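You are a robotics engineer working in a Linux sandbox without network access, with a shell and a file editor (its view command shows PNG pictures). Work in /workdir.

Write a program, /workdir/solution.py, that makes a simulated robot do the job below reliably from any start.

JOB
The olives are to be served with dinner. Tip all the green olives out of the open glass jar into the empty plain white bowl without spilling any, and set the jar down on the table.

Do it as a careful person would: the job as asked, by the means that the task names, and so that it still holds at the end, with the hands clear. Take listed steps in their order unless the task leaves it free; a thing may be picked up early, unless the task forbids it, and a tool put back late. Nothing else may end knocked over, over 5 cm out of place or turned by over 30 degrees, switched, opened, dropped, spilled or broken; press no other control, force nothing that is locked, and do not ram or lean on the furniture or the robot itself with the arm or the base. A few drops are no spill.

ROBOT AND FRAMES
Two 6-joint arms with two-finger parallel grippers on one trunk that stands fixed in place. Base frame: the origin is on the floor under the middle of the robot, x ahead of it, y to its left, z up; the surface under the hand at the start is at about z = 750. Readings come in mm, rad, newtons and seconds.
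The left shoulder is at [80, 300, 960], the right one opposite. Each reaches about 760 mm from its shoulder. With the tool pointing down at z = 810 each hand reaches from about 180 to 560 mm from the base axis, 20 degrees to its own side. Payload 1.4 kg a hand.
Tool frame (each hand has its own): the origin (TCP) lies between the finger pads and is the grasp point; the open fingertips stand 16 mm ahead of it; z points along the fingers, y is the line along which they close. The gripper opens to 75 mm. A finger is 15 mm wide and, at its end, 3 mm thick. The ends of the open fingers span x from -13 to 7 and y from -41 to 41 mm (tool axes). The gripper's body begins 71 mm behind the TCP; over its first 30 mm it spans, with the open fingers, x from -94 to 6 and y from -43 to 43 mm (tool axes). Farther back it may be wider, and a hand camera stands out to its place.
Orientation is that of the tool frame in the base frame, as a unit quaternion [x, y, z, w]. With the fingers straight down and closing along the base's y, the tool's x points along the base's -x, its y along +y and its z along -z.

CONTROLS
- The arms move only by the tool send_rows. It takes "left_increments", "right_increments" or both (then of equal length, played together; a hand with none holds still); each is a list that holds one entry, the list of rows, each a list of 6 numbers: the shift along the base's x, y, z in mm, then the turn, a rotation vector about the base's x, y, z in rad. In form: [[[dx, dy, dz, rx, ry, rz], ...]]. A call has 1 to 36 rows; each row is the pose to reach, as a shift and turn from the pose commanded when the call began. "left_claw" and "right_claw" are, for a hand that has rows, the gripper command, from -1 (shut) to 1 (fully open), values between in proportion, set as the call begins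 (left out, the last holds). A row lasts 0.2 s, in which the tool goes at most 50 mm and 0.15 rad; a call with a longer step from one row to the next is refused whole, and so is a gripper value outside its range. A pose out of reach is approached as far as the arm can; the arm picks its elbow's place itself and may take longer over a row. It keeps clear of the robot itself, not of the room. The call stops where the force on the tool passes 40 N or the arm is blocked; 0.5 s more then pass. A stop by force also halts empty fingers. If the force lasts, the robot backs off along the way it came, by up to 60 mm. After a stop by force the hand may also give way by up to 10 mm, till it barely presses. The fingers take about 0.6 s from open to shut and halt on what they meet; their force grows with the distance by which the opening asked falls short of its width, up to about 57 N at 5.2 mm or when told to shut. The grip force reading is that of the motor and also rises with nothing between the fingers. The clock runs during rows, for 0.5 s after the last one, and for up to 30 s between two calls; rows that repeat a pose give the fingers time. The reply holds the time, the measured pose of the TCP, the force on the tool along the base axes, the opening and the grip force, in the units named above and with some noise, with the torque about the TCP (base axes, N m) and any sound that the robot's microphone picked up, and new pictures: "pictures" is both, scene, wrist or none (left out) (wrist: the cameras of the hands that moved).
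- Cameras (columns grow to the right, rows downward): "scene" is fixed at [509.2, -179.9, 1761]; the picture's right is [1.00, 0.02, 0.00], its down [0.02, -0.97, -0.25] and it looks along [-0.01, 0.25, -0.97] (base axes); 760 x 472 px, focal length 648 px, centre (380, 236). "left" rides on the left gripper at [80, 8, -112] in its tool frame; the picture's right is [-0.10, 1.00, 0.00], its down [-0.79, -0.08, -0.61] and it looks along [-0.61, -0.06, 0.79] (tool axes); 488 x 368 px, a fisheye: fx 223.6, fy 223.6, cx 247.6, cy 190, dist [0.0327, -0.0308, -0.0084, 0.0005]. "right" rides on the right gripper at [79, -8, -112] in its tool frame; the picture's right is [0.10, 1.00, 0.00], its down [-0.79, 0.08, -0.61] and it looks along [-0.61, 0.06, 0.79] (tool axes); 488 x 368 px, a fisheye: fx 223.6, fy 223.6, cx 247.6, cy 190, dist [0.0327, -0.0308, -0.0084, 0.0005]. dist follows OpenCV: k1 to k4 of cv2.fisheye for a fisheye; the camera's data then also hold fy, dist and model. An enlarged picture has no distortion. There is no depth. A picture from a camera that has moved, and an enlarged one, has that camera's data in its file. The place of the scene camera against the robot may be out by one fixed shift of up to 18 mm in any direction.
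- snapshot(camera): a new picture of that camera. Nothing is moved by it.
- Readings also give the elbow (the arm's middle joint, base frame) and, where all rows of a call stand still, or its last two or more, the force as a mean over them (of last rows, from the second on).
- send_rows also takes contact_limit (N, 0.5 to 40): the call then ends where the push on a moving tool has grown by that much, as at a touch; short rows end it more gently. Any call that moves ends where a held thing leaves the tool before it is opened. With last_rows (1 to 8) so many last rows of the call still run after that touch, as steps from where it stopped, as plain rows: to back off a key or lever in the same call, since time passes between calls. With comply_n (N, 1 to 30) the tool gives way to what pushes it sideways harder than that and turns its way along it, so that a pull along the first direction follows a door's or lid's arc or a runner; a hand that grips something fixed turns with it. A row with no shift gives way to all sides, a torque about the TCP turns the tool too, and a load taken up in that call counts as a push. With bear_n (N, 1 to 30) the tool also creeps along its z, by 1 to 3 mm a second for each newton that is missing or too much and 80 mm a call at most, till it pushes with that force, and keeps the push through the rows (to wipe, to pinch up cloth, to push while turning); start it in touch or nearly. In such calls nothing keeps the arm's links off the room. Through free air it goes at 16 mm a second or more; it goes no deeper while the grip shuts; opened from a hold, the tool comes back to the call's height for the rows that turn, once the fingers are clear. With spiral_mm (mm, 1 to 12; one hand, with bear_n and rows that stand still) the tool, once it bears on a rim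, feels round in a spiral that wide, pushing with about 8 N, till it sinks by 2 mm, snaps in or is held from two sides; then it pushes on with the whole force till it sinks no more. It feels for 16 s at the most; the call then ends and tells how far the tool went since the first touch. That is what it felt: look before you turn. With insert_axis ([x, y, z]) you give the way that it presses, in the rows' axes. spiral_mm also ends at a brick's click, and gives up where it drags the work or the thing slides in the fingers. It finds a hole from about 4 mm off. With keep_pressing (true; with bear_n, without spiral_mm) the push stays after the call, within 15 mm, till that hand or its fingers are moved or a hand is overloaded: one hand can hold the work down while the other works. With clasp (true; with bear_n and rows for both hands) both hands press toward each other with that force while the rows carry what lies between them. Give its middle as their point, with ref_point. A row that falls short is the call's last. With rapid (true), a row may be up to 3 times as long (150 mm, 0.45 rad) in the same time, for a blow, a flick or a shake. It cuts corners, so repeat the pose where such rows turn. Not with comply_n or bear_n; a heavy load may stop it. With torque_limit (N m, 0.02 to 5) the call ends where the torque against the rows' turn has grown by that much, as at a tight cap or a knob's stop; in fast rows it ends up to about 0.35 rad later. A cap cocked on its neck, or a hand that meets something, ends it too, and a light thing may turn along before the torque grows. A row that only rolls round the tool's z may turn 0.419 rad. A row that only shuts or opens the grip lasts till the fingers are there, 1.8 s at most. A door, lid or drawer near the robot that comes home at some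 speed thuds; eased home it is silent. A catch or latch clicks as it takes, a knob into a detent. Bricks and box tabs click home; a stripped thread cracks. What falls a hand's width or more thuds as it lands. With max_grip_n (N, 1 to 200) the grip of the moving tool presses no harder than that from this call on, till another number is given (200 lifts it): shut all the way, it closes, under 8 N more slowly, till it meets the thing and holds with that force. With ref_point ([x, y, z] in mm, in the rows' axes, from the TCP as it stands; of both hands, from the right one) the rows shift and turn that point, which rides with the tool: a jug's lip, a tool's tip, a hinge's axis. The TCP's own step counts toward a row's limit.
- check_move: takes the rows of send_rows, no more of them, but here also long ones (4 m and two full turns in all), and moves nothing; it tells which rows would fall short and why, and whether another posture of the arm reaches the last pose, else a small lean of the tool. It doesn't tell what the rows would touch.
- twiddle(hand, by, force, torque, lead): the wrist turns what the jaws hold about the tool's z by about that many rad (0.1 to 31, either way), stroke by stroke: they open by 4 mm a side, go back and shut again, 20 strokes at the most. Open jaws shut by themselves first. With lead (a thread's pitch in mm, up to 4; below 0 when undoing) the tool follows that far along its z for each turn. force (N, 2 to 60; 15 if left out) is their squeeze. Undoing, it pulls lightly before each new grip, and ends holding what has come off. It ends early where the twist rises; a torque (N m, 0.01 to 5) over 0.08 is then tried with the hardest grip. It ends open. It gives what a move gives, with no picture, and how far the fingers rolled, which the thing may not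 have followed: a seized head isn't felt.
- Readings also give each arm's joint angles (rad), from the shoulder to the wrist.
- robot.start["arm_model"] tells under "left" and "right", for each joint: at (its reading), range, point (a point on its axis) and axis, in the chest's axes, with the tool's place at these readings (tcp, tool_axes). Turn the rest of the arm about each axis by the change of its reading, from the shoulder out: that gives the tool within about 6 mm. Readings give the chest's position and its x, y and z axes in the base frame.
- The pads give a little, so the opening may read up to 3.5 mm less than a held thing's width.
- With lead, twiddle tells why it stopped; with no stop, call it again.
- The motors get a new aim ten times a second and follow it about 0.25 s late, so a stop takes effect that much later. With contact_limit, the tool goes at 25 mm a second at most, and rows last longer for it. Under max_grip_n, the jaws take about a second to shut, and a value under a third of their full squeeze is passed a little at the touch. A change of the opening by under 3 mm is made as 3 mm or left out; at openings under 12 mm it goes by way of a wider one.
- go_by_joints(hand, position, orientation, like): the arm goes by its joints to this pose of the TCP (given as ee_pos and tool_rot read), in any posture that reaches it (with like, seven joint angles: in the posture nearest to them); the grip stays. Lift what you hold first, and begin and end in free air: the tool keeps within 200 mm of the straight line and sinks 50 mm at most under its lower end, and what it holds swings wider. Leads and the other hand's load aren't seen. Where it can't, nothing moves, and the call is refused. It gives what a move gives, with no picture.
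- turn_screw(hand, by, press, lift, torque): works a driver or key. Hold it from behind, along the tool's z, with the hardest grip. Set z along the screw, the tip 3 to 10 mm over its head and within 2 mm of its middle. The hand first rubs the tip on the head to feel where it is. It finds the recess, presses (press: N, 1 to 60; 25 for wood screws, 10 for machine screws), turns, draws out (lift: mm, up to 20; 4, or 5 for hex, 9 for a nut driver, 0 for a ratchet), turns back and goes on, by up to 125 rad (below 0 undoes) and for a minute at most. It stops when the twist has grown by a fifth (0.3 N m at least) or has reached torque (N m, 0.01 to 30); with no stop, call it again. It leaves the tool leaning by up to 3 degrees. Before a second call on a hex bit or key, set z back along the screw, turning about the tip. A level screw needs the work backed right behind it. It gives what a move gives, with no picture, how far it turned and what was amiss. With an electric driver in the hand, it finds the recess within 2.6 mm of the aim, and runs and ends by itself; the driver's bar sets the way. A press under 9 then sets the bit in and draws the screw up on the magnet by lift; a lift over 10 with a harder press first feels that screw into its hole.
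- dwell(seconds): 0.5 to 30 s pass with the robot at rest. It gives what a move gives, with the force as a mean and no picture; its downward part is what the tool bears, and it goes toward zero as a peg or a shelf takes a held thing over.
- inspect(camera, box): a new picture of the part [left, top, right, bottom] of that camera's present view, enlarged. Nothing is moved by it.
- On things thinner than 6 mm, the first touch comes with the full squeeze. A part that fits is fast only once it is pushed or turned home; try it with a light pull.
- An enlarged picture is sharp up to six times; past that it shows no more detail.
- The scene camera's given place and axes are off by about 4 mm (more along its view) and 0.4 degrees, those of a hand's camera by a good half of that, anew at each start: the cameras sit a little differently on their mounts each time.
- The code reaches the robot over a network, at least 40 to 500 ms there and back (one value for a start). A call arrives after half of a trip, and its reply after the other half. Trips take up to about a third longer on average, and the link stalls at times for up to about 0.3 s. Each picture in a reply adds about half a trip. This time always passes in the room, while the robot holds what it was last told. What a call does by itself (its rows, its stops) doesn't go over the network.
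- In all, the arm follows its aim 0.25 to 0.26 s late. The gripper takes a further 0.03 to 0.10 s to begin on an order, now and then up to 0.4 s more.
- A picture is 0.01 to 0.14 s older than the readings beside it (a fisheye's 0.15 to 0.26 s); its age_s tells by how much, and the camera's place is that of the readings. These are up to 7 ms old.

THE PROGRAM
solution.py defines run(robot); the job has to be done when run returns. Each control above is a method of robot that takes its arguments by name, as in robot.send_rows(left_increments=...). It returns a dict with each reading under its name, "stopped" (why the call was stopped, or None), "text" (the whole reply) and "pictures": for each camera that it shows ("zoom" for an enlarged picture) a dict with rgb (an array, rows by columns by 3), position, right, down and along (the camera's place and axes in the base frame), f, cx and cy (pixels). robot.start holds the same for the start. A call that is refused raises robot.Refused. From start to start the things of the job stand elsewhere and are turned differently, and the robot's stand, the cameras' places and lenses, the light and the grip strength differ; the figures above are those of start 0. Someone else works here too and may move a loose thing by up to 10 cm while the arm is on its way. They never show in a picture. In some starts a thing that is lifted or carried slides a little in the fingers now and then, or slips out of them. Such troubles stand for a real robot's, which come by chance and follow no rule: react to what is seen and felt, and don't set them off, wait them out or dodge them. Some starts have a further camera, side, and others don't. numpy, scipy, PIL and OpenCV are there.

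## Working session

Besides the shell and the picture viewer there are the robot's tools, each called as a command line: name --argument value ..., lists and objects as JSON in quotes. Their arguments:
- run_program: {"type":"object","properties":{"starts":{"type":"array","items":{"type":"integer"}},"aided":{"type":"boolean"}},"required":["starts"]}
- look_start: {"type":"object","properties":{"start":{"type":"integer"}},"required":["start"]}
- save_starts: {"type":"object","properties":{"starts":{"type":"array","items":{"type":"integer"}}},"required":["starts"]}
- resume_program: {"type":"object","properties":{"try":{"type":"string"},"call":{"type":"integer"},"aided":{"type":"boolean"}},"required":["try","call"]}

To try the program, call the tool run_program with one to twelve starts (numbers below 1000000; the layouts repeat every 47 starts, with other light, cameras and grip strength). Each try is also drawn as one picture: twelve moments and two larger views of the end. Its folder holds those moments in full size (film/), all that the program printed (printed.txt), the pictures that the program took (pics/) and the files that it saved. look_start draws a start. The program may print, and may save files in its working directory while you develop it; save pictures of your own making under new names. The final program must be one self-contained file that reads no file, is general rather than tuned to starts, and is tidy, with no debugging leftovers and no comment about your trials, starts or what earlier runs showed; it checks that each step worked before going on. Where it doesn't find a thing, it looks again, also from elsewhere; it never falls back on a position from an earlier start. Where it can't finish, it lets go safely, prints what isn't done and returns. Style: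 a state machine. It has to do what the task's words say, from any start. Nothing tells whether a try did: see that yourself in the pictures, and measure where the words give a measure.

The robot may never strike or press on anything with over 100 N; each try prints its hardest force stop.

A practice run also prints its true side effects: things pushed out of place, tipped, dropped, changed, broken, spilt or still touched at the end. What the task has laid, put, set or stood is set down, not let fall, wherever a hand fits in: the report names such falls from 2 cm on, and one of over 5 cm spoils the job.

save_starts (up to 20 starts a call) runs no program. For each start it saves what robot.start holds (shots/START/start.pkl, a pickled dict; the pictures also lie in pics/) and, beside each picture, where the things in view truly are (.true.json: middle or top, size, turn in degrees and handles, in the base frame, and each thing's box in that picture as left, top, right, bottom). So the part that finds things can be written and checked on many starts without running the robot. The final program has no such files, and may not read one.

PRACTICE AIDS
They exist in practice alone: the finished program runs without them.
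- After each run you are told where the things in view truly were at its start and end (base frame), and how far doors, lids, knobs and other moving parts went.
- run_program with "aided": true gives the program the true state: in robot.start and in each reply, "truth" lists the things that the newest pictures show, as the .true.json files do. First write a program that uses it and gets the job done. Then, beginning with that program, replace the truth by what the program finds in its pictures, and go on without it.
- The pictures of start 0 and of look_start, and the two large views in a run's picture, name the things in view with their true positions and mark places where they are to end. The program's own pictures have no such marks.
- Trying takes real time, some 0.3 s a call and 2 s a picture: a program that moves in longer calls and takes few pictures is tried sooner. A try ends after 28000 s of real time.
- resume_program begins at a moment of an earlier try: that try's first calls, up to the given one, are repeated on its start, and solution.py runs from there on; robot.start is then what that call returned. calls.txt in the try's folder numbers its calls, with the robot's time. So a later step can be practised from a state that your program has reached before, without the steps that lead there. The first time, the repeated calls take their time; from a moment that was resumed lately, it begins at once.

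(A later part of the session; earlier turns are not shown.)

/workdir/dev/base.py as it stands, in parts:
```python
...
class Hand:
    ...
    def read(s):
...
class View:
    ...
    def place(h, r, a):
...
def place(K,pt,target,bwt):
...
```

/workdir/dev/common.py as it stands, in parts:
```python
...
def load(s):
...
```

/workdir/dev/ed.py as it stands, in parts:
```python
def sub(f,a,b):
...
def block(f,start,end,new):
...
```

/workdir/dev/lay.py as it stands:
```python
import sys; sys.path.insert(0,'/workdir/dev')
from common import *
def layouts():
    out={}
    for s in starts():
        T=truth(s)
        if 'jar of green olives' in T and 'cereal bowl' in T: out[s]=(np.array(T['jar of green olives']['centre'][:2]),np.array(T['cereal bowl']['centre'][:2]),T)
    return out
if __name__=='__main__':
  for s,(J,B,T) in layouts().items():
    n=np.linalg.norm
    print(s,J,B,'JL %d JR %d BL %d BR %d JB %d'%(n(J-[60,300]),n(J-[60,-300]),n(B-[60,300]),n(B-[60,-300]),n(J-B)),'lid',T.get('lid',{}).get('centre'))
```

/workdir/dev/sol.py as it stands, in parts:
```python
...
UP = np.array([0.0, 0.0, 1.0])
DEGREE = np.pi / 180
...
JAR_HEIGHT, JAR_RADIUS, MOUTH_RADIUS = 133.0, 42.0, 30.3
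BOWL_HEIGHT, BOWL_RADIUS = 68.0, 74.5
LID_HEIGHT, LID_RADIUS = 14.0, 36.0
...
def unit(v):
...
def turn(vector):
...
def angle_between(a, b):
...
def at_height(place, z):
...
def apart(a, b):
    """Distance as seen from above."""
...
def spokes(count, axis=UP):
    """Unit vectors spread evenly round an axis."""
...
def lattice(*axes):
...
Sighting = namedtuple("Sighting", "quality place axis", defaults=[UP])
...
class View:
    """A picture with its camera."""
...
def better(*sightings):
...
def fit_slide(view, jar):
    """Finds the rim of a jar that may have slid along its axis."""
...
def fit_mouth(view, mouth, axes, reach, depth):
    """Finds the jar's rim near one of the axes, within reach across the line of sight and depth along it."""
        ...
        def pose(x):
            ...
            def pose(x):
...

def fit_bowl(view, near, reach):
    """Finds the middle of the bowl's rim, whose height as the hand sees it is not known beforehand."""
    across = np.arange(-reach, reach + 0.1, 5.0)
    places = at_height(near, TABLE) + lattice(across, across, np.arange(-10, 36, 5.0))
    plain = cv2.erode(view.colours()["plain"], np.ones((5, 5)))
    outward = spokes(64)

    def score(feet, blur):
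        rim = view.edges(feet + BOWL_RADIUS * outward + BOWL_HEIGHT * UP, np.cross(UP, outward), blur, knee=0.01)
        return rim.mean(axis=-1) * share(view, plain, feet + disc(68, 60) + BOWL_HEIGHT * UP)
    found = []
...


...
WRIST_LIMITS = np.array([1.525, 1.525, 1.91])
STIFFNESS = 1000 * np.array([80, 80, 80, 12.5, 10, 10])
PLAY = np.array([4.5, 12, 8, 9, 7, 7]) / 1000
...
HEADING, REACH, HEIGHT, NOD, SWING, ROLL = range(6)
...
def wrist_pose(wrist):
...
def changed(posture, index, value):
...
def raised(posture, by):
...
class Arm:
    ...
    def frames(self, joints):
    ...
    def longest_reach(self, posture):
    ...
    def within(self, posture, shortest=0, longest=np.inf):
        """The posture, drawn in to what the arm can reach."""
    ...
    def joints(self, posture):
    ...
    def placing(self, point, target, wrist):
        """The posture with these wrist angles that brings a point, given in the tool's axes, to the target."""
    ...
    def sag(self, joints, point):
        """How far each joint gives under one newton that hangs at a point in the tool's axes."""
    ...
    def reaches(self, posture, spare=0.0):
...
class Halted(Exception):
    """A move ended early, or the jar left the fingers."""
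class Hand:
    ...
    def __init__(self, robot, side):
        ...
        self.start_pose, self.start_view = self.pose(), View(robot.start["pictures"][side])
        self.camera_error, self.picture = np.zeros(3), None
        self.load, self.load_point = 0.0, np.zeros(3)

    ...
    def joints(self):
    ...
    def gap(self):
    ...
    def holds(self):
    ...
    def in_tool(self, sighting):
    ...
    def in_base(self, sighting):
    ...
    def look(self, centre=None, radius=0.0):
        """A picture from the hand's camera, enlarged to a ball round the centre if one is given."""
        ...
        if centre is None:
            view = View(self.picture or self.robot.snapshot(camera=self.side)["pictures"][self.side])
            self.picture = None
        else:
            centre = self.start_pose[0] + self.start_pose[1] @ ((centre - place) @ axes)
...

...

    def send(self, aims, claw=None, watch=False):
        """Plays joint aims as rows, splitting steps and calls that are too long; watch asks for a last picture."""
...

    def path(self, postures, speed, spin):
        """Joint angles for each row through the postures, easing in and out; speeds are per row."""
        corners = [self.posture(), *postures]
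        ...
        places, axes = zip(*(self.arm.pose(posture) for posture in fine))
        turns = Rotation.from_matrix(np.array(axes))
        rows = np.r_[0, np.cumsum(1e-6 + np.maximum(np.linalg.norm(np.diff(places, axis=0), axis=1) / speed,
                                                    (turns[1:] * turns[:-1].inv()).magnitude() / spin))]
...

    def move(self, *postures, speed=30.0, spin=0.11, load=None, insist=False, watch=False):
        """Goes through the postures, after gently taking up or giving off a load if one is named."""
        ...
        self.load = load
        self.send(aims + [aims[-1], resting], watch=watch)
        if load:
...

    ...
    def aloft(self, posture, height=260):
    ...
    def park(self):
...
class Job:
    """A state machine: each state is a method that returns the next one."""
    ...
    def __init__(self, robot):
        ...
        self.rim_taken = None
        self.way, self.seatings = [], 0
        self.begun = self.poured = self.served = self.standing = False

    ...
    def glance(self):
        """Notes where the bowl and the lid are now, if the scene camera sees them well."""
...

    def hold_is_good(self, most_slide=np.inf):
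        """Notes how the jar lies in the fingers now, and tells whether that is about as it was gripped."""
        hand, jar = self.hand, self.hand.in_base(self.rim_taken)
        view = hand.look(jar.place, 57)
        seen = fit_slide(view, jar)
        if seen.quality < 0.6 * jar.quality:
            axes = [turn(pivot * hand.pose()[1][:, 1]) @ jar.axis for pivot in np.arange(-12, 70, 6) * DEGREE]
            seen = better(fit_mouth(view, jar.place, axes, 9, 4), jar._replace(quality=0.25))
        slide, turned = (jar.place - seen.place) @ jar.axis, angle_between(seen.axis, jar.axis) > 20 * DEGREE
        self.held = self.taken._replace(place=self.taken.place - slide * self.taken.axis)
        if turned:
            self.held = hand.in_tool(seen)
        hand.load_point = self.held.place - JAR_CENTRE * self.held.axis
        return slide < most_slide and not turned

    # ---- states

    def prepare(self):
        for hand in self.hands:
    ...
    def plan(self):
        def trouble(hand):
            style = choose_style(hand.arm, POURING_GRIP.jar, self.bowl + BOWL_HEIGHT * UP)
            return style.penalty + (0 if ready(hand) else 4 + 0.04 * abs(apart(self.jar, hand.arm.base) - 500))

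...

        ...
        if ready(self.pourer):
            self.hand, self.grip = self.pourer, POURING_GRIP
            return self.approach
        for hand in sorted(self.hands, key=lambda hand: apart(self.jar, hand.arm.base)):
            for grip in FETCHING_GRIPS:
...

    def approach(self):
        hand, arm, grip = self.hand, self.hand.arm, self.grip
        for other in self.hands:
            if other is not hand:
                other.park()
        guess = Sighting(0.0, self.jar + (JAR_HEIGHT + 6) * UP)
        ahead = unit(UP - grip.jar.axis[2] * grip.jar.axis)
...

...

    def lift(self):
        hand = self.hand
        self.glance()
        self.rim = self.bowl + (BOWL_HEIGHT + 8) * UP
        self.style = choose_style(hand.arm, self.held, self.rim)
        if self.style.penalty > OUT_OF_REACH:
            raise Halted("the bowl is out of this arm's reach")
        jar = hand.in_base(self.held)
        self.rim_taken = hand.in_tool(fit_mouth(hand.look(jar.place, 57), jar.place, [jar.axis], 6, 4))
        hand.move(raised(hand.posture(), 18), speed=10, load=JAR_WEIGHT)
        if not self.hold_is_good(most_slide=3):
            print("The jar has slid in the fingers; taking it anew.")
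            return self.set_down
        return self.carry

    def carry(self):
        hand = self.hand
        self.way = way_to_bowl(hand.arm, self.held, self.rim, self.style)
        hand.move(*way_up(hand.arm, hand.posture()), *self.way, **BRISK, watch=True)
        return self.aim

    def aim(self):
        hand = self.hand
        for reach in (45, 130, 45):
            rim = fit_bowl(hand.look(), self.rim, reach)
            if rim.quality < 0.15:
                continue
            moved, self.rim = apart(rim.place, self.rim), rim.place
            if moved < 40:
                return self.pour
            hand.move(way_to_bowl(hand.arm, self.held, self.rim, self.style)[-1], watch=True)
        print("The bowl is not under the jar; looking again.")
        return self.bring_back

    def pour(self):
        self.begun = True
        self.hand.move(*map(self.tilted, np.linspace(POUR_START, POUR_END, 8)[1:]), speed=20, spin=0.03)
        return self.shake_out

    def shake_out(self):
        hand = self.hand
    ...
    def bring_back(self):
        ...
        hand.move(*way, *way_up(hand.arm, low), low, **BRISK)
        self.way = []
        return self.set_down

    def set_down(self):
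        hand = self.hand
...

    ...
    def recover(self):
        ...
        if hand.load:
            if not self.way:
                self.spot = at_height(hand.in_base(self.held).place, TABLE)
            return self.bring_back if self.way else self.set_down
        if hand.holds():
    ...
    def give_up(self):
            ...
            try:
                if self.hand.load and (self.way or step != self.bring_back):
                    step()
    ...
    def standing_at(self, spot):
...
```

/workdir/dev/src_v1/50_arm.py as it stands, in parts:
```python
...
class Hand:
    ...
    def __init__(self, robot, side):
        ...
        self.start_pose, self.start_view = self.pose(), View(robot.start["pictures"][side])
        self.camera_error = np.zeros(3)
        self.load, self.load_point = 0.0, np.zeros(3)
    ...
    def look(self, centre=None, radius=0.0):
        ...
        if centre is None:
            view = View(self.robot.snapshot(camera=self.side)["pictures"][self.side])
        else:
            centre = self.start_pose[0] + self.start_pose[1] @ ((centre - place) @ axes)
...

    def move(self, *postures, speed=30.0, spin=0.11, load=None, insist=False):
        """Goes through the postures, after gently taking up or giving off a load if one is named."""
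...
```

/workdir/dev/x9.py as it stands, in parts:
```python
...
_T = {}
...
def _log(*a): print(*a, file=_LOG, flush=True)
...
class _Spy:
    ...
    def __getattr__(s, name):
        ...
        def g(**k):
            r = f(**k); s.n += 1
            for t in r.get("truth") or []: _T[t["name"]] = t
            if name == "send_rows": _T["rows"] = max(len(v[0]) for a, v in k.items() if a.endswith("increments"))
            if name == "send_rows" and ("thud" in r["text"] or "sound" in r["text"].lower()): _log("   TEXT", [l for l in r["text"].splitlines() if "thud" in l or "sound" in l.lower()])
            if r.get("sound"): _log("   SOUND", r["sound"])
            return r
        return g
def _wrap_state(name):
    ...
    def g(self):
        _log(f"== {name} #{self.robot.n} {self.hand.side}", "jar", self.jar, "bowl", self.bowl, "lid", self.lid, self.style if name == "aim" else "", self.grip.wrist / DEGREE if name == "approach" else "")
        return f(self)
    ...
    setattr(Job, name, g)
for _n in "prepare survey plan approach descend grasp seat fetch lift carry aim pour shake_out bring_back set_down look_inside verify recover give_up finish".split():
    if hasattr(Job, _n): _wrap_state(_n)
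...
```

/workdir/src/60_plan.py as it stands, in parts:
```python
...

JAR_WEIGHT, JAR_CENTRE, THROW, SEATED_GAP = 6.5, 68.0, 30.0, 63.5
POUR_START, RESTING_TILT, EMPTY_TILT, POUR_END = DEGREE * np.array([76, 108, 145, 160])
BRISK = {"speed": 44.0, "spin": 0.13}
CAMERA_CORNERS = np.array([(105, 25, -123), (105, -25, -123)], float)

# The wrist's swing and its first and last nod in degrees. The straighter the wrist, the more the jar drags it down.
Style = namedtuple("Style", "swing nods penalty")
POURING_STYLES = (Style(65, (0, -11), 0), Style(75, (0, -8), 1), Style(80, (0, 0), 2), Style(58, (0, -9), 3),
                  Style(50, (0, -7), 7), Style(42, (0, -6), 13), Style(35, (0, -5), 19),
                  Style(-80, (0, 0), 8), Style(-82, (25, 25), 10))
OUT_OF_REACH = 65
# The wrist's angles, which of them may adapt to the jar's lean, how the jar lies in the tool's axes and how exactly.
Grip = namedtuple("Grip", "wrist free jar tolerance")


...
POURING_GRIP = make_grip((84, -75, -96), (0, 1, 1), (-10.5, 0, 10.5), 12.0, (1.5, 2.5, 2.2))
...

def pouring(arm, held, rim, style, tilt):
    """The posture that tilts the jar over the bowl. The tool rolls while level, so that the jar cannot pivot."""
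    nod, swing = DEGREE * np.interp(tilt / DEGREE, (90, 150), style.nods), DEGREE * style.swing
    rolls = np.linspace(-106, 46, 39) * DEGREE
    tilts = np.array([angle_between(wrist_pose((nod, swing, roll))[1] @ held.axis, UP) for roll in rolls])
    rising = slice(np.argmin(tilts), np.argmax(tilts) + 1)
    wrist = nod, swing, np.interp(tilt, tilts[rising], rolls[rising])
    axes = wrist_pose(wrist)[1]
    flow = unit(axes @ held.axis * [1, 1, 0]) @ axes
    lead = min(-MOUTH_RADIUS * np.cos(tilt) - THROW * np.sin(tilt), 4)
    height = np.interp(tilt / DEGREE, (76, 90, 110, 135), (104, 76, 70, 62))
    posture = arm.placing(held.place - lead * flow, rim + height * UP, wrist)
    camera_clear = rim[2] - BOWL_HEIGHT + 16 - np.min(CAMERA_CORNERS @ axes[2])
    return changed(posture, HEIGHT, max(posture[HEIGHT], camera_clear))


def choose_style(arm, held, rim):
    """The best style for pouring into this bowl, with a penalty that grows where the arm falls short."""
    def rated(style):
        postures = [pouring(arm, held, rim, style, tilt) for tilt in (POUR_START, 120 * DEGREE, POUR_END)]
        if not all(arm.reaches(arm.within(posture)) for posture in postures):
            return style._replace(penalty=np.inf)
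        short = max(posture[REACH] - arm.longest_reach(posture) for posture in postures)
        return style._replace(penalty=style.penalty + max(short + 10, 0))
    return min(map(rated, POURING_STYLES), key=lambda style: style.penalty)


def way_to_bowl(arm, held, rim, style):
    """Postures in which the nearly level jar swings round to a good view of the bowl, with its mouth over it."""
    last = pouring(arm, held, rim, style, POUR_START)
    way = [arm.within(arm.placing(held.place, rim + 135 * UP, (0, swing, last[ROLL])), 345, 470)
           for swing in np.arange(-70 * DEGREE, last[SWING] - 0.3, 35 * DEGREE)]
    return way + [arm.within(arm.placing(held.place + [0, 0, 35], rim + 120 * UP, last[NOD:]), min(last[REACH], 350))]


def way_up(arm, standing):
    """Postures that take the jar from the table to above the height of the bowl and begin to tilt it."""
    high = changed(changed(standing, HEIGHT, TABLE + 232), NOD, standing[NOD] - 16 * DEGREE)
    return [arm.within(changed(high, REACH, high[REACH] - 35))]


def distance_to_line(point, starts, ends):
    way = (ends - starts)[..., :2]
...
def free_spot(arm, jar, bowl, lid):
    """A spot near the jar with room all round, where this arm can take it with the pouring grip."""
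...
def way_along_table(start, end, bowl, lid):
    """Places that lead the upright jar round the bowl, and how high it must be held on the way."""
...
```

```bash
cd /workdir; cp -r src dev/src_v2; python3 - <<'E'
import sys; sys.path.insert(0,'dev')
from ed import *
# --- arm
block('src/50_arm.py','    def send(self','    def path(','''    def send(self, aims, claw=None, rapid=False):
        """Plays joint aims as rows, splitting steps and calls that are too long."""
        steps = [self.aim]
        for aim in aims:
            aim = np.r_[aim[:3], np.clip(aim[3:], -WRIST_LIMITS, WRIST_LIMITS)]
            row = self.row(steps[-1], aim) / (3 if rapid else 1)
            count = int(max(np.linalg.norm(row[:3]) / 48, np.linalg.norm(row[3:]) / 0.144)) + 1
            steps.extend(np.linspace(steps[-1], aim, count + 1)[1:])
        orders = {} if claw is None else {self.side + "_claw": claw}
        for first in range(1, len(steps), 36):
            part = steps[first:first + 36]
            orders[self.side + "_increments"] = [[self.row(self.aim, aim).tolist() for aim in part]]
            self.reply = self.robot.send_rows(rapid=rapid, **orders)
            self.aim = part[-1]
            if self.reply["stopped"]:
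                self.load *= self.holds()
                self.aim = self.joints() + self.load * self.arm.sag(self.joints(), self.load_point)
                raise Halted(self.reply["stopped"])

''')
sub('src/50_arm.py','''            view = View(self.picture or self.robot.snapshot(camera=self.side)["pictures"][self.side])
            self.picture = None
''','''            view = View(self.robot.snapshot(camera=self.side)["pictures"][self.side])
''')
sub('src/50_arm.py','self.camera_error, self.picture = np.zeros(3), None','self.camera_error = np.zeros(3)')
sub('src/50_arm.py','insist=False, watch=False):','insist=False):')
sub('src/50_arm.py','resting], watch=watch)','resting], rapid=bool(np.max(spin) > 0.15))')
sub('src/50_arm.py','''easing in and out; speeds are per row."""''','''easing in and out. The spin may differ by posture."""''')
sub('src/50_arm.py','''        turns = Rotation.from_matrix(np.array(axes))
''','''        turns, spin = Rotation.from_matrix(np.array(axes)), np.repeat(np.broadcast_to(spin, len(postures)), 8)
''')
# --- plan
block('src/60_plan.py','JAR_WEIGHT, JAR_CENTRE','# The wrist\'s angles, which','''JAR_WEIGHT, JAR_CENTRE, THROW, SEATED_GAP = 6.5, 68.0, 30.0, 63.5
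POUR_START, RESTING_TILT, EMPTY_TILT, POUR_END = DEGREE * np.array([102, 115, 145, 162])
CAMERA_CORNERS = np.array([(105, 25, -123), (105, -25, -123)], float)
# The sweep from the table to the bowl: shares of the turn and of the way, the mouth's height over the rim, the spin.
SWEEP = ((0.15, 0.0, 115, 0.36), (0.35, 0.1, 145, 0.36), (0.55, 0.42, 138, 0.36), (0.75, 0.78, 110, 0.36),
         (0.9, 0.96, 90, 0.28))

# The wrist's swing and its first and last nod in degrees. The straighter the wrist, the more the jar drags it down.
Style = namedtuple("Style", "swing nods penalty")
POURING_STYLES = (Style(-78, (0, -5), 0), Style(-80, (20, 10), 1), Style(-83, (40, 30), 3), Style(-68, (0, -10), 2),
                  Style(-58, (0, -10), 7), Style(-48, (0, -8), 13), Style(-35, (0, -6), 20), Style(-15, (0, -5), 27),
                  Style(15, (0, -5), 34))
OUT_OF_REACH = 80
''')
block('src/60_plan.py','def pouring(','def distance_to_line','''def pouring(arm, held, rim, style, tilt):
    """The posture that tilts the jar over the bowl, whose axis is given relative to the arm's heading.

    The tool rolls while level, so that the jar's weight cannot pivot it between the pads.
    """
    nod, swing = DEGREE * np.interp(tilt / DEGREE, (100, 150), style.nods), DEGREE * style.swing
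    rolls = np.linspace(-106, 46, 39) * DEGREE
    tilts = np.array([angle_between(wrist_pose((nod, swing, roll))[1] @ held.axis, rim.axis) for roll in rolls])
    rising = slice(np.argmin(tilts), np.argmax(tilts) + 1)
    wrist = nod, swing, np.interp(tilt, tilts[rising], rolls[rising])
    up = rim.axis @ wrist_pose(wrist)[1]
    flow = unit(held.axis - held.axis @ up * up)
    lead = min(-MOUTH_RADIUS * np.cos(tilt) - THROW * np.sin(tilt), 4)
    height = np.interp(tilt / DEGREE, (90, 110, 135), (80, 70, 58))
    posture = arm.placing(held.place - lead * flow, rim.place + height * UP, wrist)
    camera_clear = rim.place[2] - BOWL_HEIGHT + 16 - np.min(CAMERA_CORNERS @ up)
    return changed(posture, HEIGHT, max(posture[HEIGHT], camera_clear))


def choose_style(arm, bowl):
    """The best style for pouring into this bowl, with a penalty that grows where the arm falls short."""
    rim = Sighting(1.0, bowl + BOWL_HEIGHT * UP)

    def rated(style):
        postures = [pouring(arm, POURING_GRIP.jar, rim, style, tilt) for tilt in (POUR_START, POUR_END)]
        if not all(arm.reaches(arm.within(posture, longest=posture[REACH] - 20)) for posture in postures):
            return style._replace(penalty=np.inf)
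        short = max(posture[REACH] - arm.longest_reach(posture) for posture in postures)
        return style._replace(penalty=style.penalty + max(short + 10, 0))
    return min(map(rated, POURING_STYLES), key=lambda style: style.penalty)


def sweep_between(arm, held, rim, upright, tilted):
    """Postures that lift and tilt the jar at once, so that its mouth is over the bowl by the time it is level."""
    first, last = (place + axes @ held.place for place, axes in map(arm.pose, (upright, tilted)))
    return [arm.within(arm.placing(held.place, at_height(first + moved * (last - first), rim.place[2] + height),
                                   upright[NOD:] + (tilted - upright)[NOD:] * turned ** np.array([1, 4, 1])))
            for turned, moved, height, _ in SWEEP]


''')
# --- job
block('src/70_job.py','    def hold_is_good','    # ---- states','''    def hold_is_good(self, most_slide=np.inf):
        """Notes how the jar lies in the fingers now, and tells whether that is about as it was gripped."""
        hand, jar = self.hand, self.hand.in_base(self.rim_taken)
        view = hand.look(jar.place, 57)
        seen = fit_slide(view, jar)
        if seen.quality < 0.6 * jar.quality:
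            seen = fit_mouth(view, jar.place, [jar.axis], 10, 4)
        if seen.quality < 0.22:
            axes = [turn(pivot * hand.pose()[1][:, 1]) @ jar.axis for pivot in np.arange(18, 70, 6) * DEGREE]
            seen = better(fit_mouth(view, jar.place, axes, 10, 4), jar._replace(quality=0.45))
        slide, turned = (jar.place - seen.place) @ jar.axis, angle_between(seen.axis, jar.axis) > 20 * DEGREE
        self.held = self.taken._replace(place=self.taken.place - slide * self.taken.axis)
        if turned:
            self.held = hand.in_tool(seen)
        hand.load_point = self.held.place - JAR_CENTRE * self.held.axis
        return slide < most_slide and not turned

''')
sub('src/70_job.py','''            style = choose_style(hand.arm, POURING_GRIP.jar, self.bowl + BOWL_HEIGHT * UP)
''','''            style = choose_style(hand.arm, self.bowl)
''')
sub('src/70_job.py','4 + 0.04 * abs(','3 + 0.01 * abs(')
sub('src/70_job.py','''            self.hand, self.grip = self.pourer, POURING_GRIP
            return self.approach
''','''            self.hand, self.grip = self.pourer, POURING_GRIP
            return self.rehearse
''')
sub('src/70_job.py','''    def approach(self):
        hand, arm, grip = self.hand, self.hand.arm, self.grip
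        for other in self.hands:
            if other is not hand:
                other.park()
''','''    def rehearse(self):
        """The arm's readings are off by its posture, so the empty hand sights the bowl from the pouring posture."""
        hand, arm = self.hand, self.hand.arm
        self.park_other()
        self.style = choose_style(arm, self.bowl)
        rim = self.bowl + BOWL_HEIGHT * UP
        wrist = DEGREE * np.array([self.style.nods[0], self.style.swing, self.style.nods[0] - 104])
        lookout = arm.within(arm.placing([-25, 0, 55], rim + 140 * UP, wrist))
        hand.move(hand.aloft(hand.posture()), hand.aloft(lookout), lookout)
        hand.look()
        hand.look(rim, 120)
        self.rim = Sighting(1.0, fit_bowl(None, rim, 45).place)
        return self.approach

    def park_other(self):
        for other in self.hands:
            if other is not self.hand:
                other.park()

    def approach(self):
        hand, arm, grip = self.hand, self.hand.arm, self.grip
        self.park_other()
''')
block('src/70_job.py','    def lift(self)','    def set_down','''    def lift(self):
        hand = self.hand
        jar = hand.in_base(self.held)
        self.rim_taken = hand.in_tool(fit_mouth(hand.look(jar.place, 57), jar.place, [jar.axis], 6, 4))
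        hand.move(raised(hand.posture(), 18), speed=10, load=JAR_WEIGHT)
        before = self.bowl
        self.glance()
        if apart(before, self.bowl) > 20:
            print("The bowl has been moved; sighting it anew.")
            return self.set_down
        if not self.hold_is_good(most_slide=2.5):
            print("The jar has slid in the fingers; taking it anew.")
            return self.set_down
        return self.pour

    def pour(self):
        """The neck is short and the hold weakest while the jar is level, so that part is gone through briskly."""
        hand = self.hand
        self.begun = self.aloft = True
        tipping = [self.tilted(tilt) for tilt in np.linspace(POUR_START, EMPTY_TILT, 4)]
        hand.move(*sweep_between(hand.arm, self.held, self.rim, hand.posture(), tipping[0]), *tipping,
                  speed=80, spin=[spin for *_, spin in SWEEP] + [0.16, 0.037, 0.037, 0.037])
        return self.shake_out

    def shake_out(self):
        hand = self.hand
        hand.move(self.tilted(POUR_END), spin=0.04)
        tilt = angle_between(hand.in_base(self.held).axis, UP)
        shaking = [self.tilted(EMPTY_TILT), self.tilted(POUR_END)] * 3
        hand.move(*shaking, self.tilted(EMPTY_TILT), self.tilted(RESTING_TILT), spin=0.1)
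        self.poured = self.hold_is_good() and tilt > EMPTY_TILT
        if not self.poured:
            print("The jar did not tip far enough; taking it anew.")
        return self.bring_back

    def bring_back(self):
        hand = self.hand
        self.glance()
        if self.lid is not None and apart(self.lid, self.spot) < LID_RADIUS + JAR_RADIUS + 5:
            self.spot = free_spot(hand.arm, self.spot, self.bowl, self.lid)
        tilted, upright = self.tilted(POUR_START), raised(self.standing_at(self.spot), 22)
        hand.move(tilted, *sweep_between(hand.arm, self.held, self.rim, upright, tilted)[::-1], upright,
                  speed=80, spin=0.36)
        self.aloft = False
        return self.set_down

''')
sub('src/70_job.py','''            if not self.way:
''','''            if not self.aloft:
''')
sub('src/70_job.py','self.bring_back if self.way else','self.bring_back if self.aloft else')
sub('src/70_job.py','''        self.way = []
        return self.verify''','''        self.aloft = False
        return self.verify''')
sub('src/70_job.py','(self.way or step','(self.aloft or step')
sub('src/70_job.py','self.way, self.seatings = [], 0','self.aloft, self.seatings = False, 0')
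s=open('dev/logw.py').read().replace('set_down look_inside verify','set_down rehearse verify').replace('name == "aim"','name == "pour"')
s=s.replace('''            for t in r.get("truth") or []: _T[t["name"]] = t
''','''            for t in r.get("truth") or []:
                o = _T.get(t["name"])
                if o and t["name"] in ("cereal bowl", "lid", "jar of green olives") and apart(o["centre"], t["centre"]) > 12 and not (t["name"][0] == "j" and any(h.gap() < 70 for h in _JOB.hands)):
                    _log("   MOVED", t["name"], o["centre"], t["centre"], "in", name, s.n, r.get("clock"))
                _T[t["name"]] = t
''')
open('dev/logw.py','w').write(s)
open('dev/x9.py','w').write(s+'''
def fit_bowl(view, near, reach):
    return Sighting(1.0, np.array(_T["cereal bowl"]["centre"], float) + [0, 0, 34 + 8])
_rec = Job.recover
def recover(self):
    if _T["jar of green olives"]["tilt"] > 25 and not self.hand.load: return None
    return _rec(self)
Job.recover = recover
''')
open('dev/p5.py','w').write('''import sys; sys.path.insert(0,'/workdir/dev')
from sol import *
from lay import layouts
from common import load
np.set_printoptions(suppress=True,precision=0,linewidth=200)
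class Rb:
    start=load(0)
    class Refused(Exception): pass
def sagang(arm,po,com,W=6.5):
    q=arm.joints(po);s=arm.sag(q,com);qc=q+W*s-0.5*PLAY*np.tanh(s*STIFFNESS/30)
    return Rotation.from_matrix(arm.frames(qc)[1]@arm.frames(q)[1].T).magnitude()
held=POURING_GRIP.jar
body=np.vstack([held.place-h*held.axis+r*spokes(24,held.axis) for h,r in ((0,32),(35,42),(60,42),(85,42),(110,42),(133,42))])
tool=np.vstack([lattice([-94,-44,6],[-43,0,43],[-71,-101,-150]),lattice([60,80,105],[-25,25],[-95,-123]),lattice([-50,6],[-45,45],[-30])])
def clear(P,B):
    r=apart(P,B);z=P[:,2]-750
    return np.hypot(np.maximum(r-np.interp(z,[0,12,30,50,68],[33,46,62,71,75]),0),np.maximum(z-68,0)).min()
for s,(J,B,T) in layouts().items():
    if s>46: break
    j=Job(Rb());j.jar=at_height(J,750);j.bowl=at_height(B,750);j.lid=at_height(T['lid']['centre'],750)
    st=j.plan();out=[s,st.__name__[:4],j.pourer.side[0],j.hand.side[0],j.grip.wrist[:1]/DEGREE]
    if st.__name__!='rehearse':
        S=getattr(j,'goal',None)
        if S is None: S=free_spot(j.pourer.arm,j.jar,j.bowl,j.lid)
        j.seen=Sighting(1,at_height(J,890));j.held=j.grip.jar
        po=raised(j.standing_at(S),22)
        out+=[S[:2],'len %d bowl %d lid %d h %d'%(apart(S,J),apart(S,B),apart(S,j.lid),way_along_table(j.jar,S,j.bowl,j.lid)[1]),j.hand.arm.reaches(po)]
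        p0=j.pourer;j.jar=S;out+=[j.plan().__name__=='rehearse' and j.pourer is p0]
    h=j.hand=j.pourer;j.grip=POURING_GRIP;j.held=held;j.rim=Sighting(1,j.bowl+68*UP);j.style=sty=choose_style(h.arm,j.bowl);j.seen=Sighting(1,at_height(j.jar,883))
    up=raised(j.standing_at(j.jar),18);h.posture=lambda:up
    tip=[j.tilted(t) for t in np.linspace(POUR_START,EMPTY_TILT,4)]
    path=h.path(sweep_between(h.arm,held,j.rim,up,tip[0])+tip,80,[x[-1] for x in SWEEP]+[.16,.037,.037,.037])+[h.arm.joints(j.tilted(POUR_END))]
    F=[h.arm.frames(q) for q in path];com=held.place-68*held.axis
    tl=np.array([angle_between(f[1]@held.axis,UP) for f in F])/DEGREE
    out+=['| w',sty.swing,sty.nods[0],'pen %d'%sty.penalty,'rows',len(path),((tl>25)&(tl<95)).sum(),'sag %.3f %.3f'%(sagang(h.arm,tip[0],com),sagang(h.arm,tip[-1],com)),'tilt %d'%tl.max(),'q4 %d'%(min(q[3] for q in path)/DEGREE),'clr %d %d'%(min(clear(f[0]+body@f[1].T,B) for f in F),min(clear(f[0]+tool@f[1].T,B) for f in F)),'x %d'%max((f[0]+body@f[1].T)[:,0].max() for f in F)]
    print(*out)
''')
E
dev/build.sh x9; python3 dev/p5.py
```

```text
1205 solution.py
0 appr r l [30.] [448.  28.] len 292 bowl 180 lid 244 h 22 True True | w -68 0 pen 2 rows 30 4 sag 0.163 0.147 tilt 162 q4 -68 clr 35 21 x 736
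1 appr r l [30.] [488. -20.] len 224 bowl 206 lid 220 h 22 True True | w -58 0 pen 7 rows 30 4 sag 0.185 0.169 tilt 162 q4 -62 clr 35 20 x 804
2 rehe l l [84.] | w -78 0 pen 0 rows 31 4 sag 0.140 0.123 tilt 162 q4 -68 clr 35 23 x 611
3 rehe l l [84.] | w -68 0 pen 2 rows 31 4 sag 0.165 0.149 tilt 162 q4 -65 clr 36 21 x 664
4 appr r l [30.] [504. -28.] len 172 bowl 177 lid 294 h 22 True True | w -78 0 pen 0 rows 31 4 sag 0.140 0.123 tilt 162 q4 -67 clr 35 23 x 746
5 appr r l [25.] [488.   4.] len 255 bowl 177 lid 253 h 22 True True | w -78 0 pen 0 rows 31 4 sag 0.138 0.120 tilt 162 q4 -71 clr 35 23 x 716
6 appr r l [30.] [504. -12.] len 112 bowl 268 lid 232 h 22 True True | w -78 0 pen 0 rows 31 4 sag 0.145 0.128 tilt 162 q4 -60 clr 35 23 x 793
7 appr r l [30.] [496.  -4.] len 181 bowl 179 lid 308 h 22 True True | w -78 0 pen 0 rows 31 4 sag 0.137 0.120 tilt 162 q4 -72 clr 35 23 x 715
8 rehe l l [84.] | w -78 0 pen 0 rows 31 4 sag 0.145 0.128 tilt 162 q4 -60 clr 35 23 x 703
9 appr r l [30.] [448.  60.] len 200 bowl 178 lid 260 h 22 True True | w -78 0 pen 0 rows 31 4 sag 0.134 0.117 tilt 162 q4 -76 clr 35 23 x 662
10 appr l l [30.] [576. 164.] len 126 bowl 241 lid 138 h 22 True True | w -78 0 pen 0 rows 31 4 sag 0.145 0.128 tilt 162 q4 -59 clr 35 23 x 689
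11 rehe l l [84.] | w -68 0 pen 2 rows 31 4 sag 0.165 0.148 tilt 162 q4 -66 clr 35 21 x 690
12 appr r l [30.] [448.  60.] len 238 bowl 182 lid 243 h 22 True True | w -78 0 pen 0 rows 31 4 sag 0.137 0.120 tilt 162 q4 -72 clr 35 23 x 682
13 appr r l [30.] [472.  36.] len 122 bowl 177 lid 181 h 22 True True | w -80 20 pen 1 rows 31 4 sag 0.129 0.110 tilt 162 q4 -62 clr 35 25 x 644
14 appr r l [30.] [448.  20.] len 97 bowl 196 lid 251 h 22 True True | w -80 20 pen 1 rows 31 4 sag 0.128 0.109 tilt 162 q4 -63 clr 35 25 x 652
15 appr r l [30.] [456.  28.] len 175 bowl 177 lid 196 h 22 True True | w -80 20 pen 1 rows 31 4 sag 0.131 0.112 tilt 162 q4 -59 clr 35 25 x 661
16 appr r l [30.] [448.  68.] len 53 bowl 246 lid 189 h 22 True True | w -78 0 pen 0 rows 31 4 sag 0.137 0.120 tilt 162 q4 -72 clr 35 23 x 710
17 appr r l [30.] [480. -20.] len 269 bowl 176 lid 327 h 22 True True | w -78 0 pen 0 rows 31 4 sag 0.144 0.127 tilt 162 q4 -62 clr 35 23 x 760
18 appr l l [30.] [560. 124.] len 36 bowl 252 lid 139 h 22 True True | w -78 0 pen 0 rows 31 4 sag 0.138 0.121 tilt 162 q4 -70 clr 35 23 x 658
19 appr r l [30.] [472. -12.] len 287 bowl 214 lid 225 h 22 True True | w -58 0 pen 7 rows 30 4 sag 0.183 0.167 tilt 162 q4 -65 clr 35 20 x 790
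20 appr r l [30.] [456.  12.] len 262 bowl 180 lid 302 h 22 True True | w -78 0 pen 0 rows 31 4 sag 0.143 0.126 tilt 162 q4 -63 clr 35 23 x 738
21 appr r l [30.] [456.   4.] len 307 bowl 180 lid 310 h 22 True True | w -58 0 pen 7 rows 30 4 sag 0.184 0.168 tilt 162 q4 -63 clr 35 20 x 751
22 appr r l [30.] [448.  60.] len 270 bowl 183 lid 215 h 22 True True | w -78 0 pen 0 rows 31 4 sag 0.133 0.116 tilt 162 q4 -77 clr 35 23 x 657
23 appr r l [30.] [480.  12.] len 62 bowl 178 lid 238 h 22 True True | w -78 0 pen 0 rows 31 4 sag 0.132 0.115 tilt 162 q4 -78 clr 35 23 x 676
24 appr r l [15.] [488. -36.] len 319 bowl 179 lid 307 h 22 True True | w -78 0 pen 0 rows 31 4 sag 0.143 0.126 tilt 162 q4 -63 clr 35 23 x 762
25 appr r l [30.] [448.  60.] len 145 bowl 182 lid 284 h 22 True True | w -68 0 pen 2 rows 30 4 sag 0.163 0.147 tilt 162 q4 -68 clr 35 21 x 726
26 appr r l [30.] [512. -28.] len 96 bowl 256 lid 231 h 22 True True | w -78 0 pen 0 rows 31 4 sag 0.135 0.118 tilt 162 q4 -74 clr 35 23 x 726
27 appr l l [30.] [448.  76.] len 266 bowl 161 lid 201 h 22 True True | w -68 0 pen 2 rows 30 4 sag 0.166 0.149 tilt 162 q4 -64 clr 8 21 x 752
28 appr r l [30.] [448.  12.] len 199 bowl 180 lid 258 h 22 True True | w -68 0 pen 2 rows 30 4 sag 0.166 0.149 tilt 162 q4 -64 clr 35 21 x 750
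29 appr r l [30.] [448.  68.] len 172 bowl 173 lid 208 h 22 True True | w -78 0 pen 0 rows 31 4 sag 0.133 0.116 tilt 162 q4 -77 clr 35 23 x 649
30 rehe r r [84.] | w -78 0 pen 0 rows 31 4 sag 0.142 0.124 tilt 162 q4 -65 clr 35 23 x 756
31 appr l l [30.] [576. 164.] len 141 bowl 184 lid 138 h 22 True True | w -78 0 pen 0 rows 31 4 sag 0.144 0.127 tilt 162 q4 -61 clr 35 23 x 702
32 appr r l [25.] [456.   4.] len 232 bowl 176 lid 217 h 22 True True | w -78 0 pen 0 rows 31 4 sag 0.134 0.117 tilt 162 q4 -75 clr 35 23 x 689
33 appr l l [30.] [568. 132.] len 103 bowl 183 lid 136 h 22 True True | w -78 0 pen 0 rows 31 4 sag 0.134 0.117 tilt 162 q4 -76 clr 35 23 x 670
34 appr r l [20.] [504.  -4.] len 258 bowl 177 lid 258 h 22 True True | w -80 20 pen 1 rows 31 4 sag 0.126 0.107 tilt 162 q4 -66 clr 35 25 x 638
35 appr r l [30.] [496. -12.] len 123 bowl 198 lid 281 h 22 True True | w -78 0 pen 0 rows 31 4 sag 0.134 0.117 tilt 162 q4 -76 clr 35 23 x 705
36 rehe l l [84.] | w -78 0 pen 0 rows 31 4 sag 0.136 0.119 tilt 162 q4 -73 clr 35 23 x 563
37 appr r l [30.] [488.  20.] len 128 bowl 252 lid 190 h 22 True True | w -80 20 pen 1 rows 31 4 sag 0.130 0.111 tilt 162 q4 -60 clr 35 25 x 687
38 appr l l [15.] [552. 108.] len 194 bowl 216 lid 142 h 22 True True | w -78 0 pen 1 rows 31 4 sag 0.146 0.129 tilt 162 q4 -58 clr 35 23 x 665
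39 appr r l [30.] [512. -20.] len 163 bowl 177 lid 236 h 22 True True | w -80 20 pen 1 rows 31 4 sag 0.130 0.111 tilt 162 q4 -61 clr 35 25 x 675
40 appr r l [30.] [464.   4.] len 266 bowl 177 lid 281 h 22 True True | w -78 0 pen 0 rows 31 4 sag 0.146 0.129 tilt 162 q4 -58 clr 35 23 x 758
41 appr r l [25.] [488.   4.] len 309 bowl 244 lid 270 h 22 True True | w -68 0 pen 2 rows 30 4 sag 0.163 0.147 tilt 162 q4 -68 clr 35 21 x 790
42 appr r l [20.] [464.  44.] len 278 bowl 178 lid 178 h 22 True True | w -80 20 pen 1 rows 31 4 sag 0.129 0.110 tilt 162 q4 -62 clr 35 25 x 639
43 rehe r r [84.] | w -78 0 pen 0 rows 31 4 sag 0.135 0.118 tilt 162 q4 -75 clr 35 23 x 719
44 appr r l [25.] [456.   4.] len 262 bowl 178 lid 243 h 22 True True | w -78 0 pen 0 rows 31 4 sag 0.135 0.118 tilt 162 q4 -74 clr 35 23 x 695
45 appr r l [30.] [448.  28.] len 151 bowl 324 lid 311 h 22 True True | w 15 0 pen 35 rows 33 5 sag 0.214 0.216 tilt 162 q4 -42 clr 35 21 x 811
46 appr r l [30.] [480.  12.] len 117 bowl 220 lid 248 h 22 True True | w -78 0 pen 0 rows 31 4 sag 0.143 0.126 tilt 162 q4 -63 clr 35 23 x 761
```

run_program --starts '[3,2,8,36,30,43,11]' --aided true

```text
start 3: the program ran to its end; ended at 82 s after 43 calls; force stops 0; side effects: none; picture: runs/043_start3/film.png
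truly, at the start (base frame, mm): jar of green olives middle [534.0, 143.0, 816.0], turned -122.0 degrees; cereal bowl middle [499.0, -116.0, 784.0], turned -101.0 degrees; lid middle [550.0, 250.0, 757.0], turned -90.0 degrees; dinner fork middle [705.0, -383.0, 772.0], turned 19.0 degrees; piece of stuffing middle [763.0, -320.0, 769.0], turned -51.0 degrees; piece of stuffing middle [784.0, -327.0, 768.0], turned -90.0 degrees
truly, at the end (base frame, mm): jar of green olives middle [536.0, 143.0, 816.0], turned -130.0 degrees; cereal bowl middle [499.0, -116.0, 784.0], turned -101.0 degrees; lid middle [550.0, 250.0, 757.0], turned -90.0 degrees
truly, parts that move: burger sauce bottle flip lid turns from 0 (shut) to 150 (open) degrees: -0 at the start, -0 to -0 on the way, -0 at the end
Done: the olives are in the bowl and the jar stands on the table.

start 2: the program ran to its end; ended at 138 s after 67 calls; force stops 0; side effects: none; picture: runs/043_start2/film.png
truly, at the start (base frame, mm): jar of green olives middle [485.0, 98.0, 816.0], turned 50.0 degrees; cereal bowl middle [448.0, -74.0, 784.0], turned -156.0 degrees; lid middle [500.0, 300.0, 757.0], turned -90.0 degrees; dinner fork middle [655.0, -333.0, 772.0], turned 19.0 degrees; piece of stuffing middle [713.0, -270.0, 769.0], turned -51.0 degrees; piece of stuffing middle [734.0, -277.0, 768.0], turned -90.0 degrees; place mat middle [781.0, -276.0, 752.0], turned -90.0 degrees; dinner plate middle [790.0, -284.0, 765.0], turned -90.0 degrees; stuffed squash middle [803.0, -239.0, 783.0]
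truly, at the end (base frame, mm): jar of green olives middle [489.0, 87.0, 816.0], turned 44.0 degrees; cereal bowl middle [448.0, -74.0, 784.0], turned -156.0 degrees; lid middle [500.0, 300.0, 757.0], turned -90.0 degrees; dinner fork middle [655.0, -333.0, 772.0], turned 19.0 degrees
Trouble in 'lift': stopped in row 12 (left hand): the held thing left the tool; the commanded pose is now the measured one
Done: the olives are in the bowl and the jar stands on the table.

start 8: the program ran to its end; ended at 204 s after 114 calls; force stops 0; side effects: none; picture: runs/043_start8/film.png
truly, at the start (base frame, mm): jar of green olives middle [592.0, 191.0, 816.0], turned 29.0 degrees; cereal bowl middle [517.0, -49.0, 784.0], turned 122.0 degrees; lid middle [550.0, 300.0, 757.0], turned -90.0 degrees; dinner fork middle [705.0, -333.0, 772.0], turned 19.0 degrees; piece of stuffing middle [763.0, -270.0, 769.0], turned -51.0 degrees; piece of stuffing middle [784.0, -277.0, 768.0], turned -90.0 degrees
truly, at the end (base frame, mm): jar of green olives middle [595.0, 149.0, 816.0], turned 22.0 degrees; cereal bowl middle [517.0, -49.0, 784.0], turned 122.0 degrees; lid middle [550.0, 300.0, 757.0], turned -90.0 degrees
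truly, parts that move: burger sauce bottle flip lid turns from 0 (shut) to 150 (open) degrees: -0 at the start, -0 to -0 on the way, -0 at the end; tongs arm turns from 0 (shut) to 44 (open) degrees: -0 at the start, -0 to -0 on the way, -0 at the end
The jar has slid in the fingers; taking it anew.
Trouble in 'grasp': the fingers closed on nothing
Done: the olives are in the bowl and the jar stands on the table.

start 36: the program ran to its end; ended at 86 s after 45 calls; force stops 0; side effects: none; picture: runs/043_start36/film.png
truly, at the start (base frame, mm): jar of green olives middle [422.0, 146.0, 816.0], turned 167.0 degrees; cereal bowl middle [406.0, -77.0, 784.0], turned -107.0 degrees; lid middle [500.0, 250.0, 757.0], turned -90.0 degrees; dinner fork middle [655.0, -383.0, 772.0], turned 19.0 degrees; piece of stuffing middle [713.0, -320.0, 769.0], turned -51.0 degrees; piece of stuffing middle [734.0, -327.0, 768.0], turned -90.0 degrees; place mat middle [781.0, -326.0, 752.0], turned -90.0 degrees; dinner plate middle [790.0, -334.0, 765.0], turned -90.0 degrees; stuffed squash middle [803.0, -289.0, 783.0]
truly, at the end (base frame, mm): jar of green olives middle [431.0, 132.0, 816.0], turned 169.0 degrees; cereal bowl middle [406.0, -77.0, 784.0], turned -107.0 degrees; lid middle [500.0, 250.0, 757.0], turned -90.0 degrees; dinner fork middle [655.0, -383.0, 772.0], turned 19.0 degrees
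Done: the olives are in the bowl and the jar stands on the table.

start 30: the program ran to its end; ended at 81 s after 40 calls; force stops 0; side effects: none; picture: runs/043_start30/film.png
truly, at the start (base frame, mm): jar of green olives middle [477.0, 59.0, 816.0], turned -42.0 degrees; cereal bowl middle [601.0, -188.0, 784.0], turned 17.0 degrees; lid middle [550.0, 250.0, 757.0], turned -90.0 degrees; dinner fork middle [705.0, -383.0, 772.0], turned 19.0 degrees; piece of stuffing middle [763.0, -320.0, 769.0], turned -51.0 degrees; piece of stuffing middle [784.0, -327.0, 768.0], turned -90.0 degrees
truly, at the end (base frame, mm): jar of green olives middle [480.0, 57.0, 816.0], turned -43.0 degrees; cereal bowl middle [601.0, -188.0, 784.0], turned 17.0 degrees; lid middle [550.0, 250.0, 757.0], turned -90.0 degrees
Done: the olives are in the bowl and the jar stands on the table.

start 43: the program ran to its end; ended at 192 s after 95 calls; force stops 0; side effects: none; picture: runs/043_start43/film.png
truly, at the start (base frame, mm): jar of green olives middle [538.0, -50.0, 816.0], turned 62.0 degrees; cereal bowl middle [561.0, -237.0, 784.0], turned 165.0 degrees; lid middle [550.0, 200.0, 757.0], turned -90.0 degrees; dinner fork middle [705.0, -433.0, 772.0], turned 19.0 degrees; piece of stuffing middle [763.0, -370.0, 769.0], turned -51.0 degrees; piece of stuffing middle [784.0, -377.0, 768.0], turned -90.0 degrees
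truly, at the end (base frame, mm): jar of green olives middle [505.0, -33.0, 816.0], turned 67.0 degrees; cereal bowl middle [561.0, -237.0, 784.0], turned 165.0 degrees; lid middle [550.0, 200.0, 757.0], turned -90.0 degrees; dinner fork middle [705.0, -433.0, 772.0], turned 19.0 degrees
truly, parts that move: tongs arm turns from 0 (shut) to 44 (open) degrees: -0 at the start, -0 to -0 on the way, -0 at the end
Trouble in 'pour': stopped in row 5 (right hand): the held thing left the tool; the commanded pose is now the measured one
Done: the olives are in the bowl and the jar stands on the table.

start 11: the program ran to its end; ended at 75 s after 37 calls; force stops 0; side effects: none; picture: runs/043_start11/film.png
truly, at the start (base frame, mm): jar of green olives middle [428.0, 185.0, 816.0], turned 147.0 degrees; cereal bowl middle [529.0, -78.0, 784.0], turned -69.0 degrees; lid middle [500.0, 300.0, 757.0], turned -90.0 degrees; dinner fork middle [655.0, -333.0, 772.0], turned 19.0 degrees; piece of stuffing middle [713.0, -270.0, 769.0], turned -51.0 degrees; piece of stuffing middle [734.0, -277.0, 768.0], turned -90.0 degrees; place mat middle [781.0, -276.0, 752.0], turned -90.0 degrees; dinner plate middle [790.0, -284.0, 765.0], turned -90.0 degrees; stuffed squash middle [803.0, -239.0, 783.0]
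truly, at the end (base frame, mm): jar of green olives middle [429.0, 185.0, 816.0], turned 147.0 degrees; cereal bowl middle [529.0, -78.0, 784.0], turned -69.0 degrees; lid middle [500.0, 300.0, 757.0], turned -90.0 degrees; dinner fork middle [655.0, -333.0, 772.0], turned 19.0 degrees
Done: the olives are in the bowl and the jar stands on the table.
```

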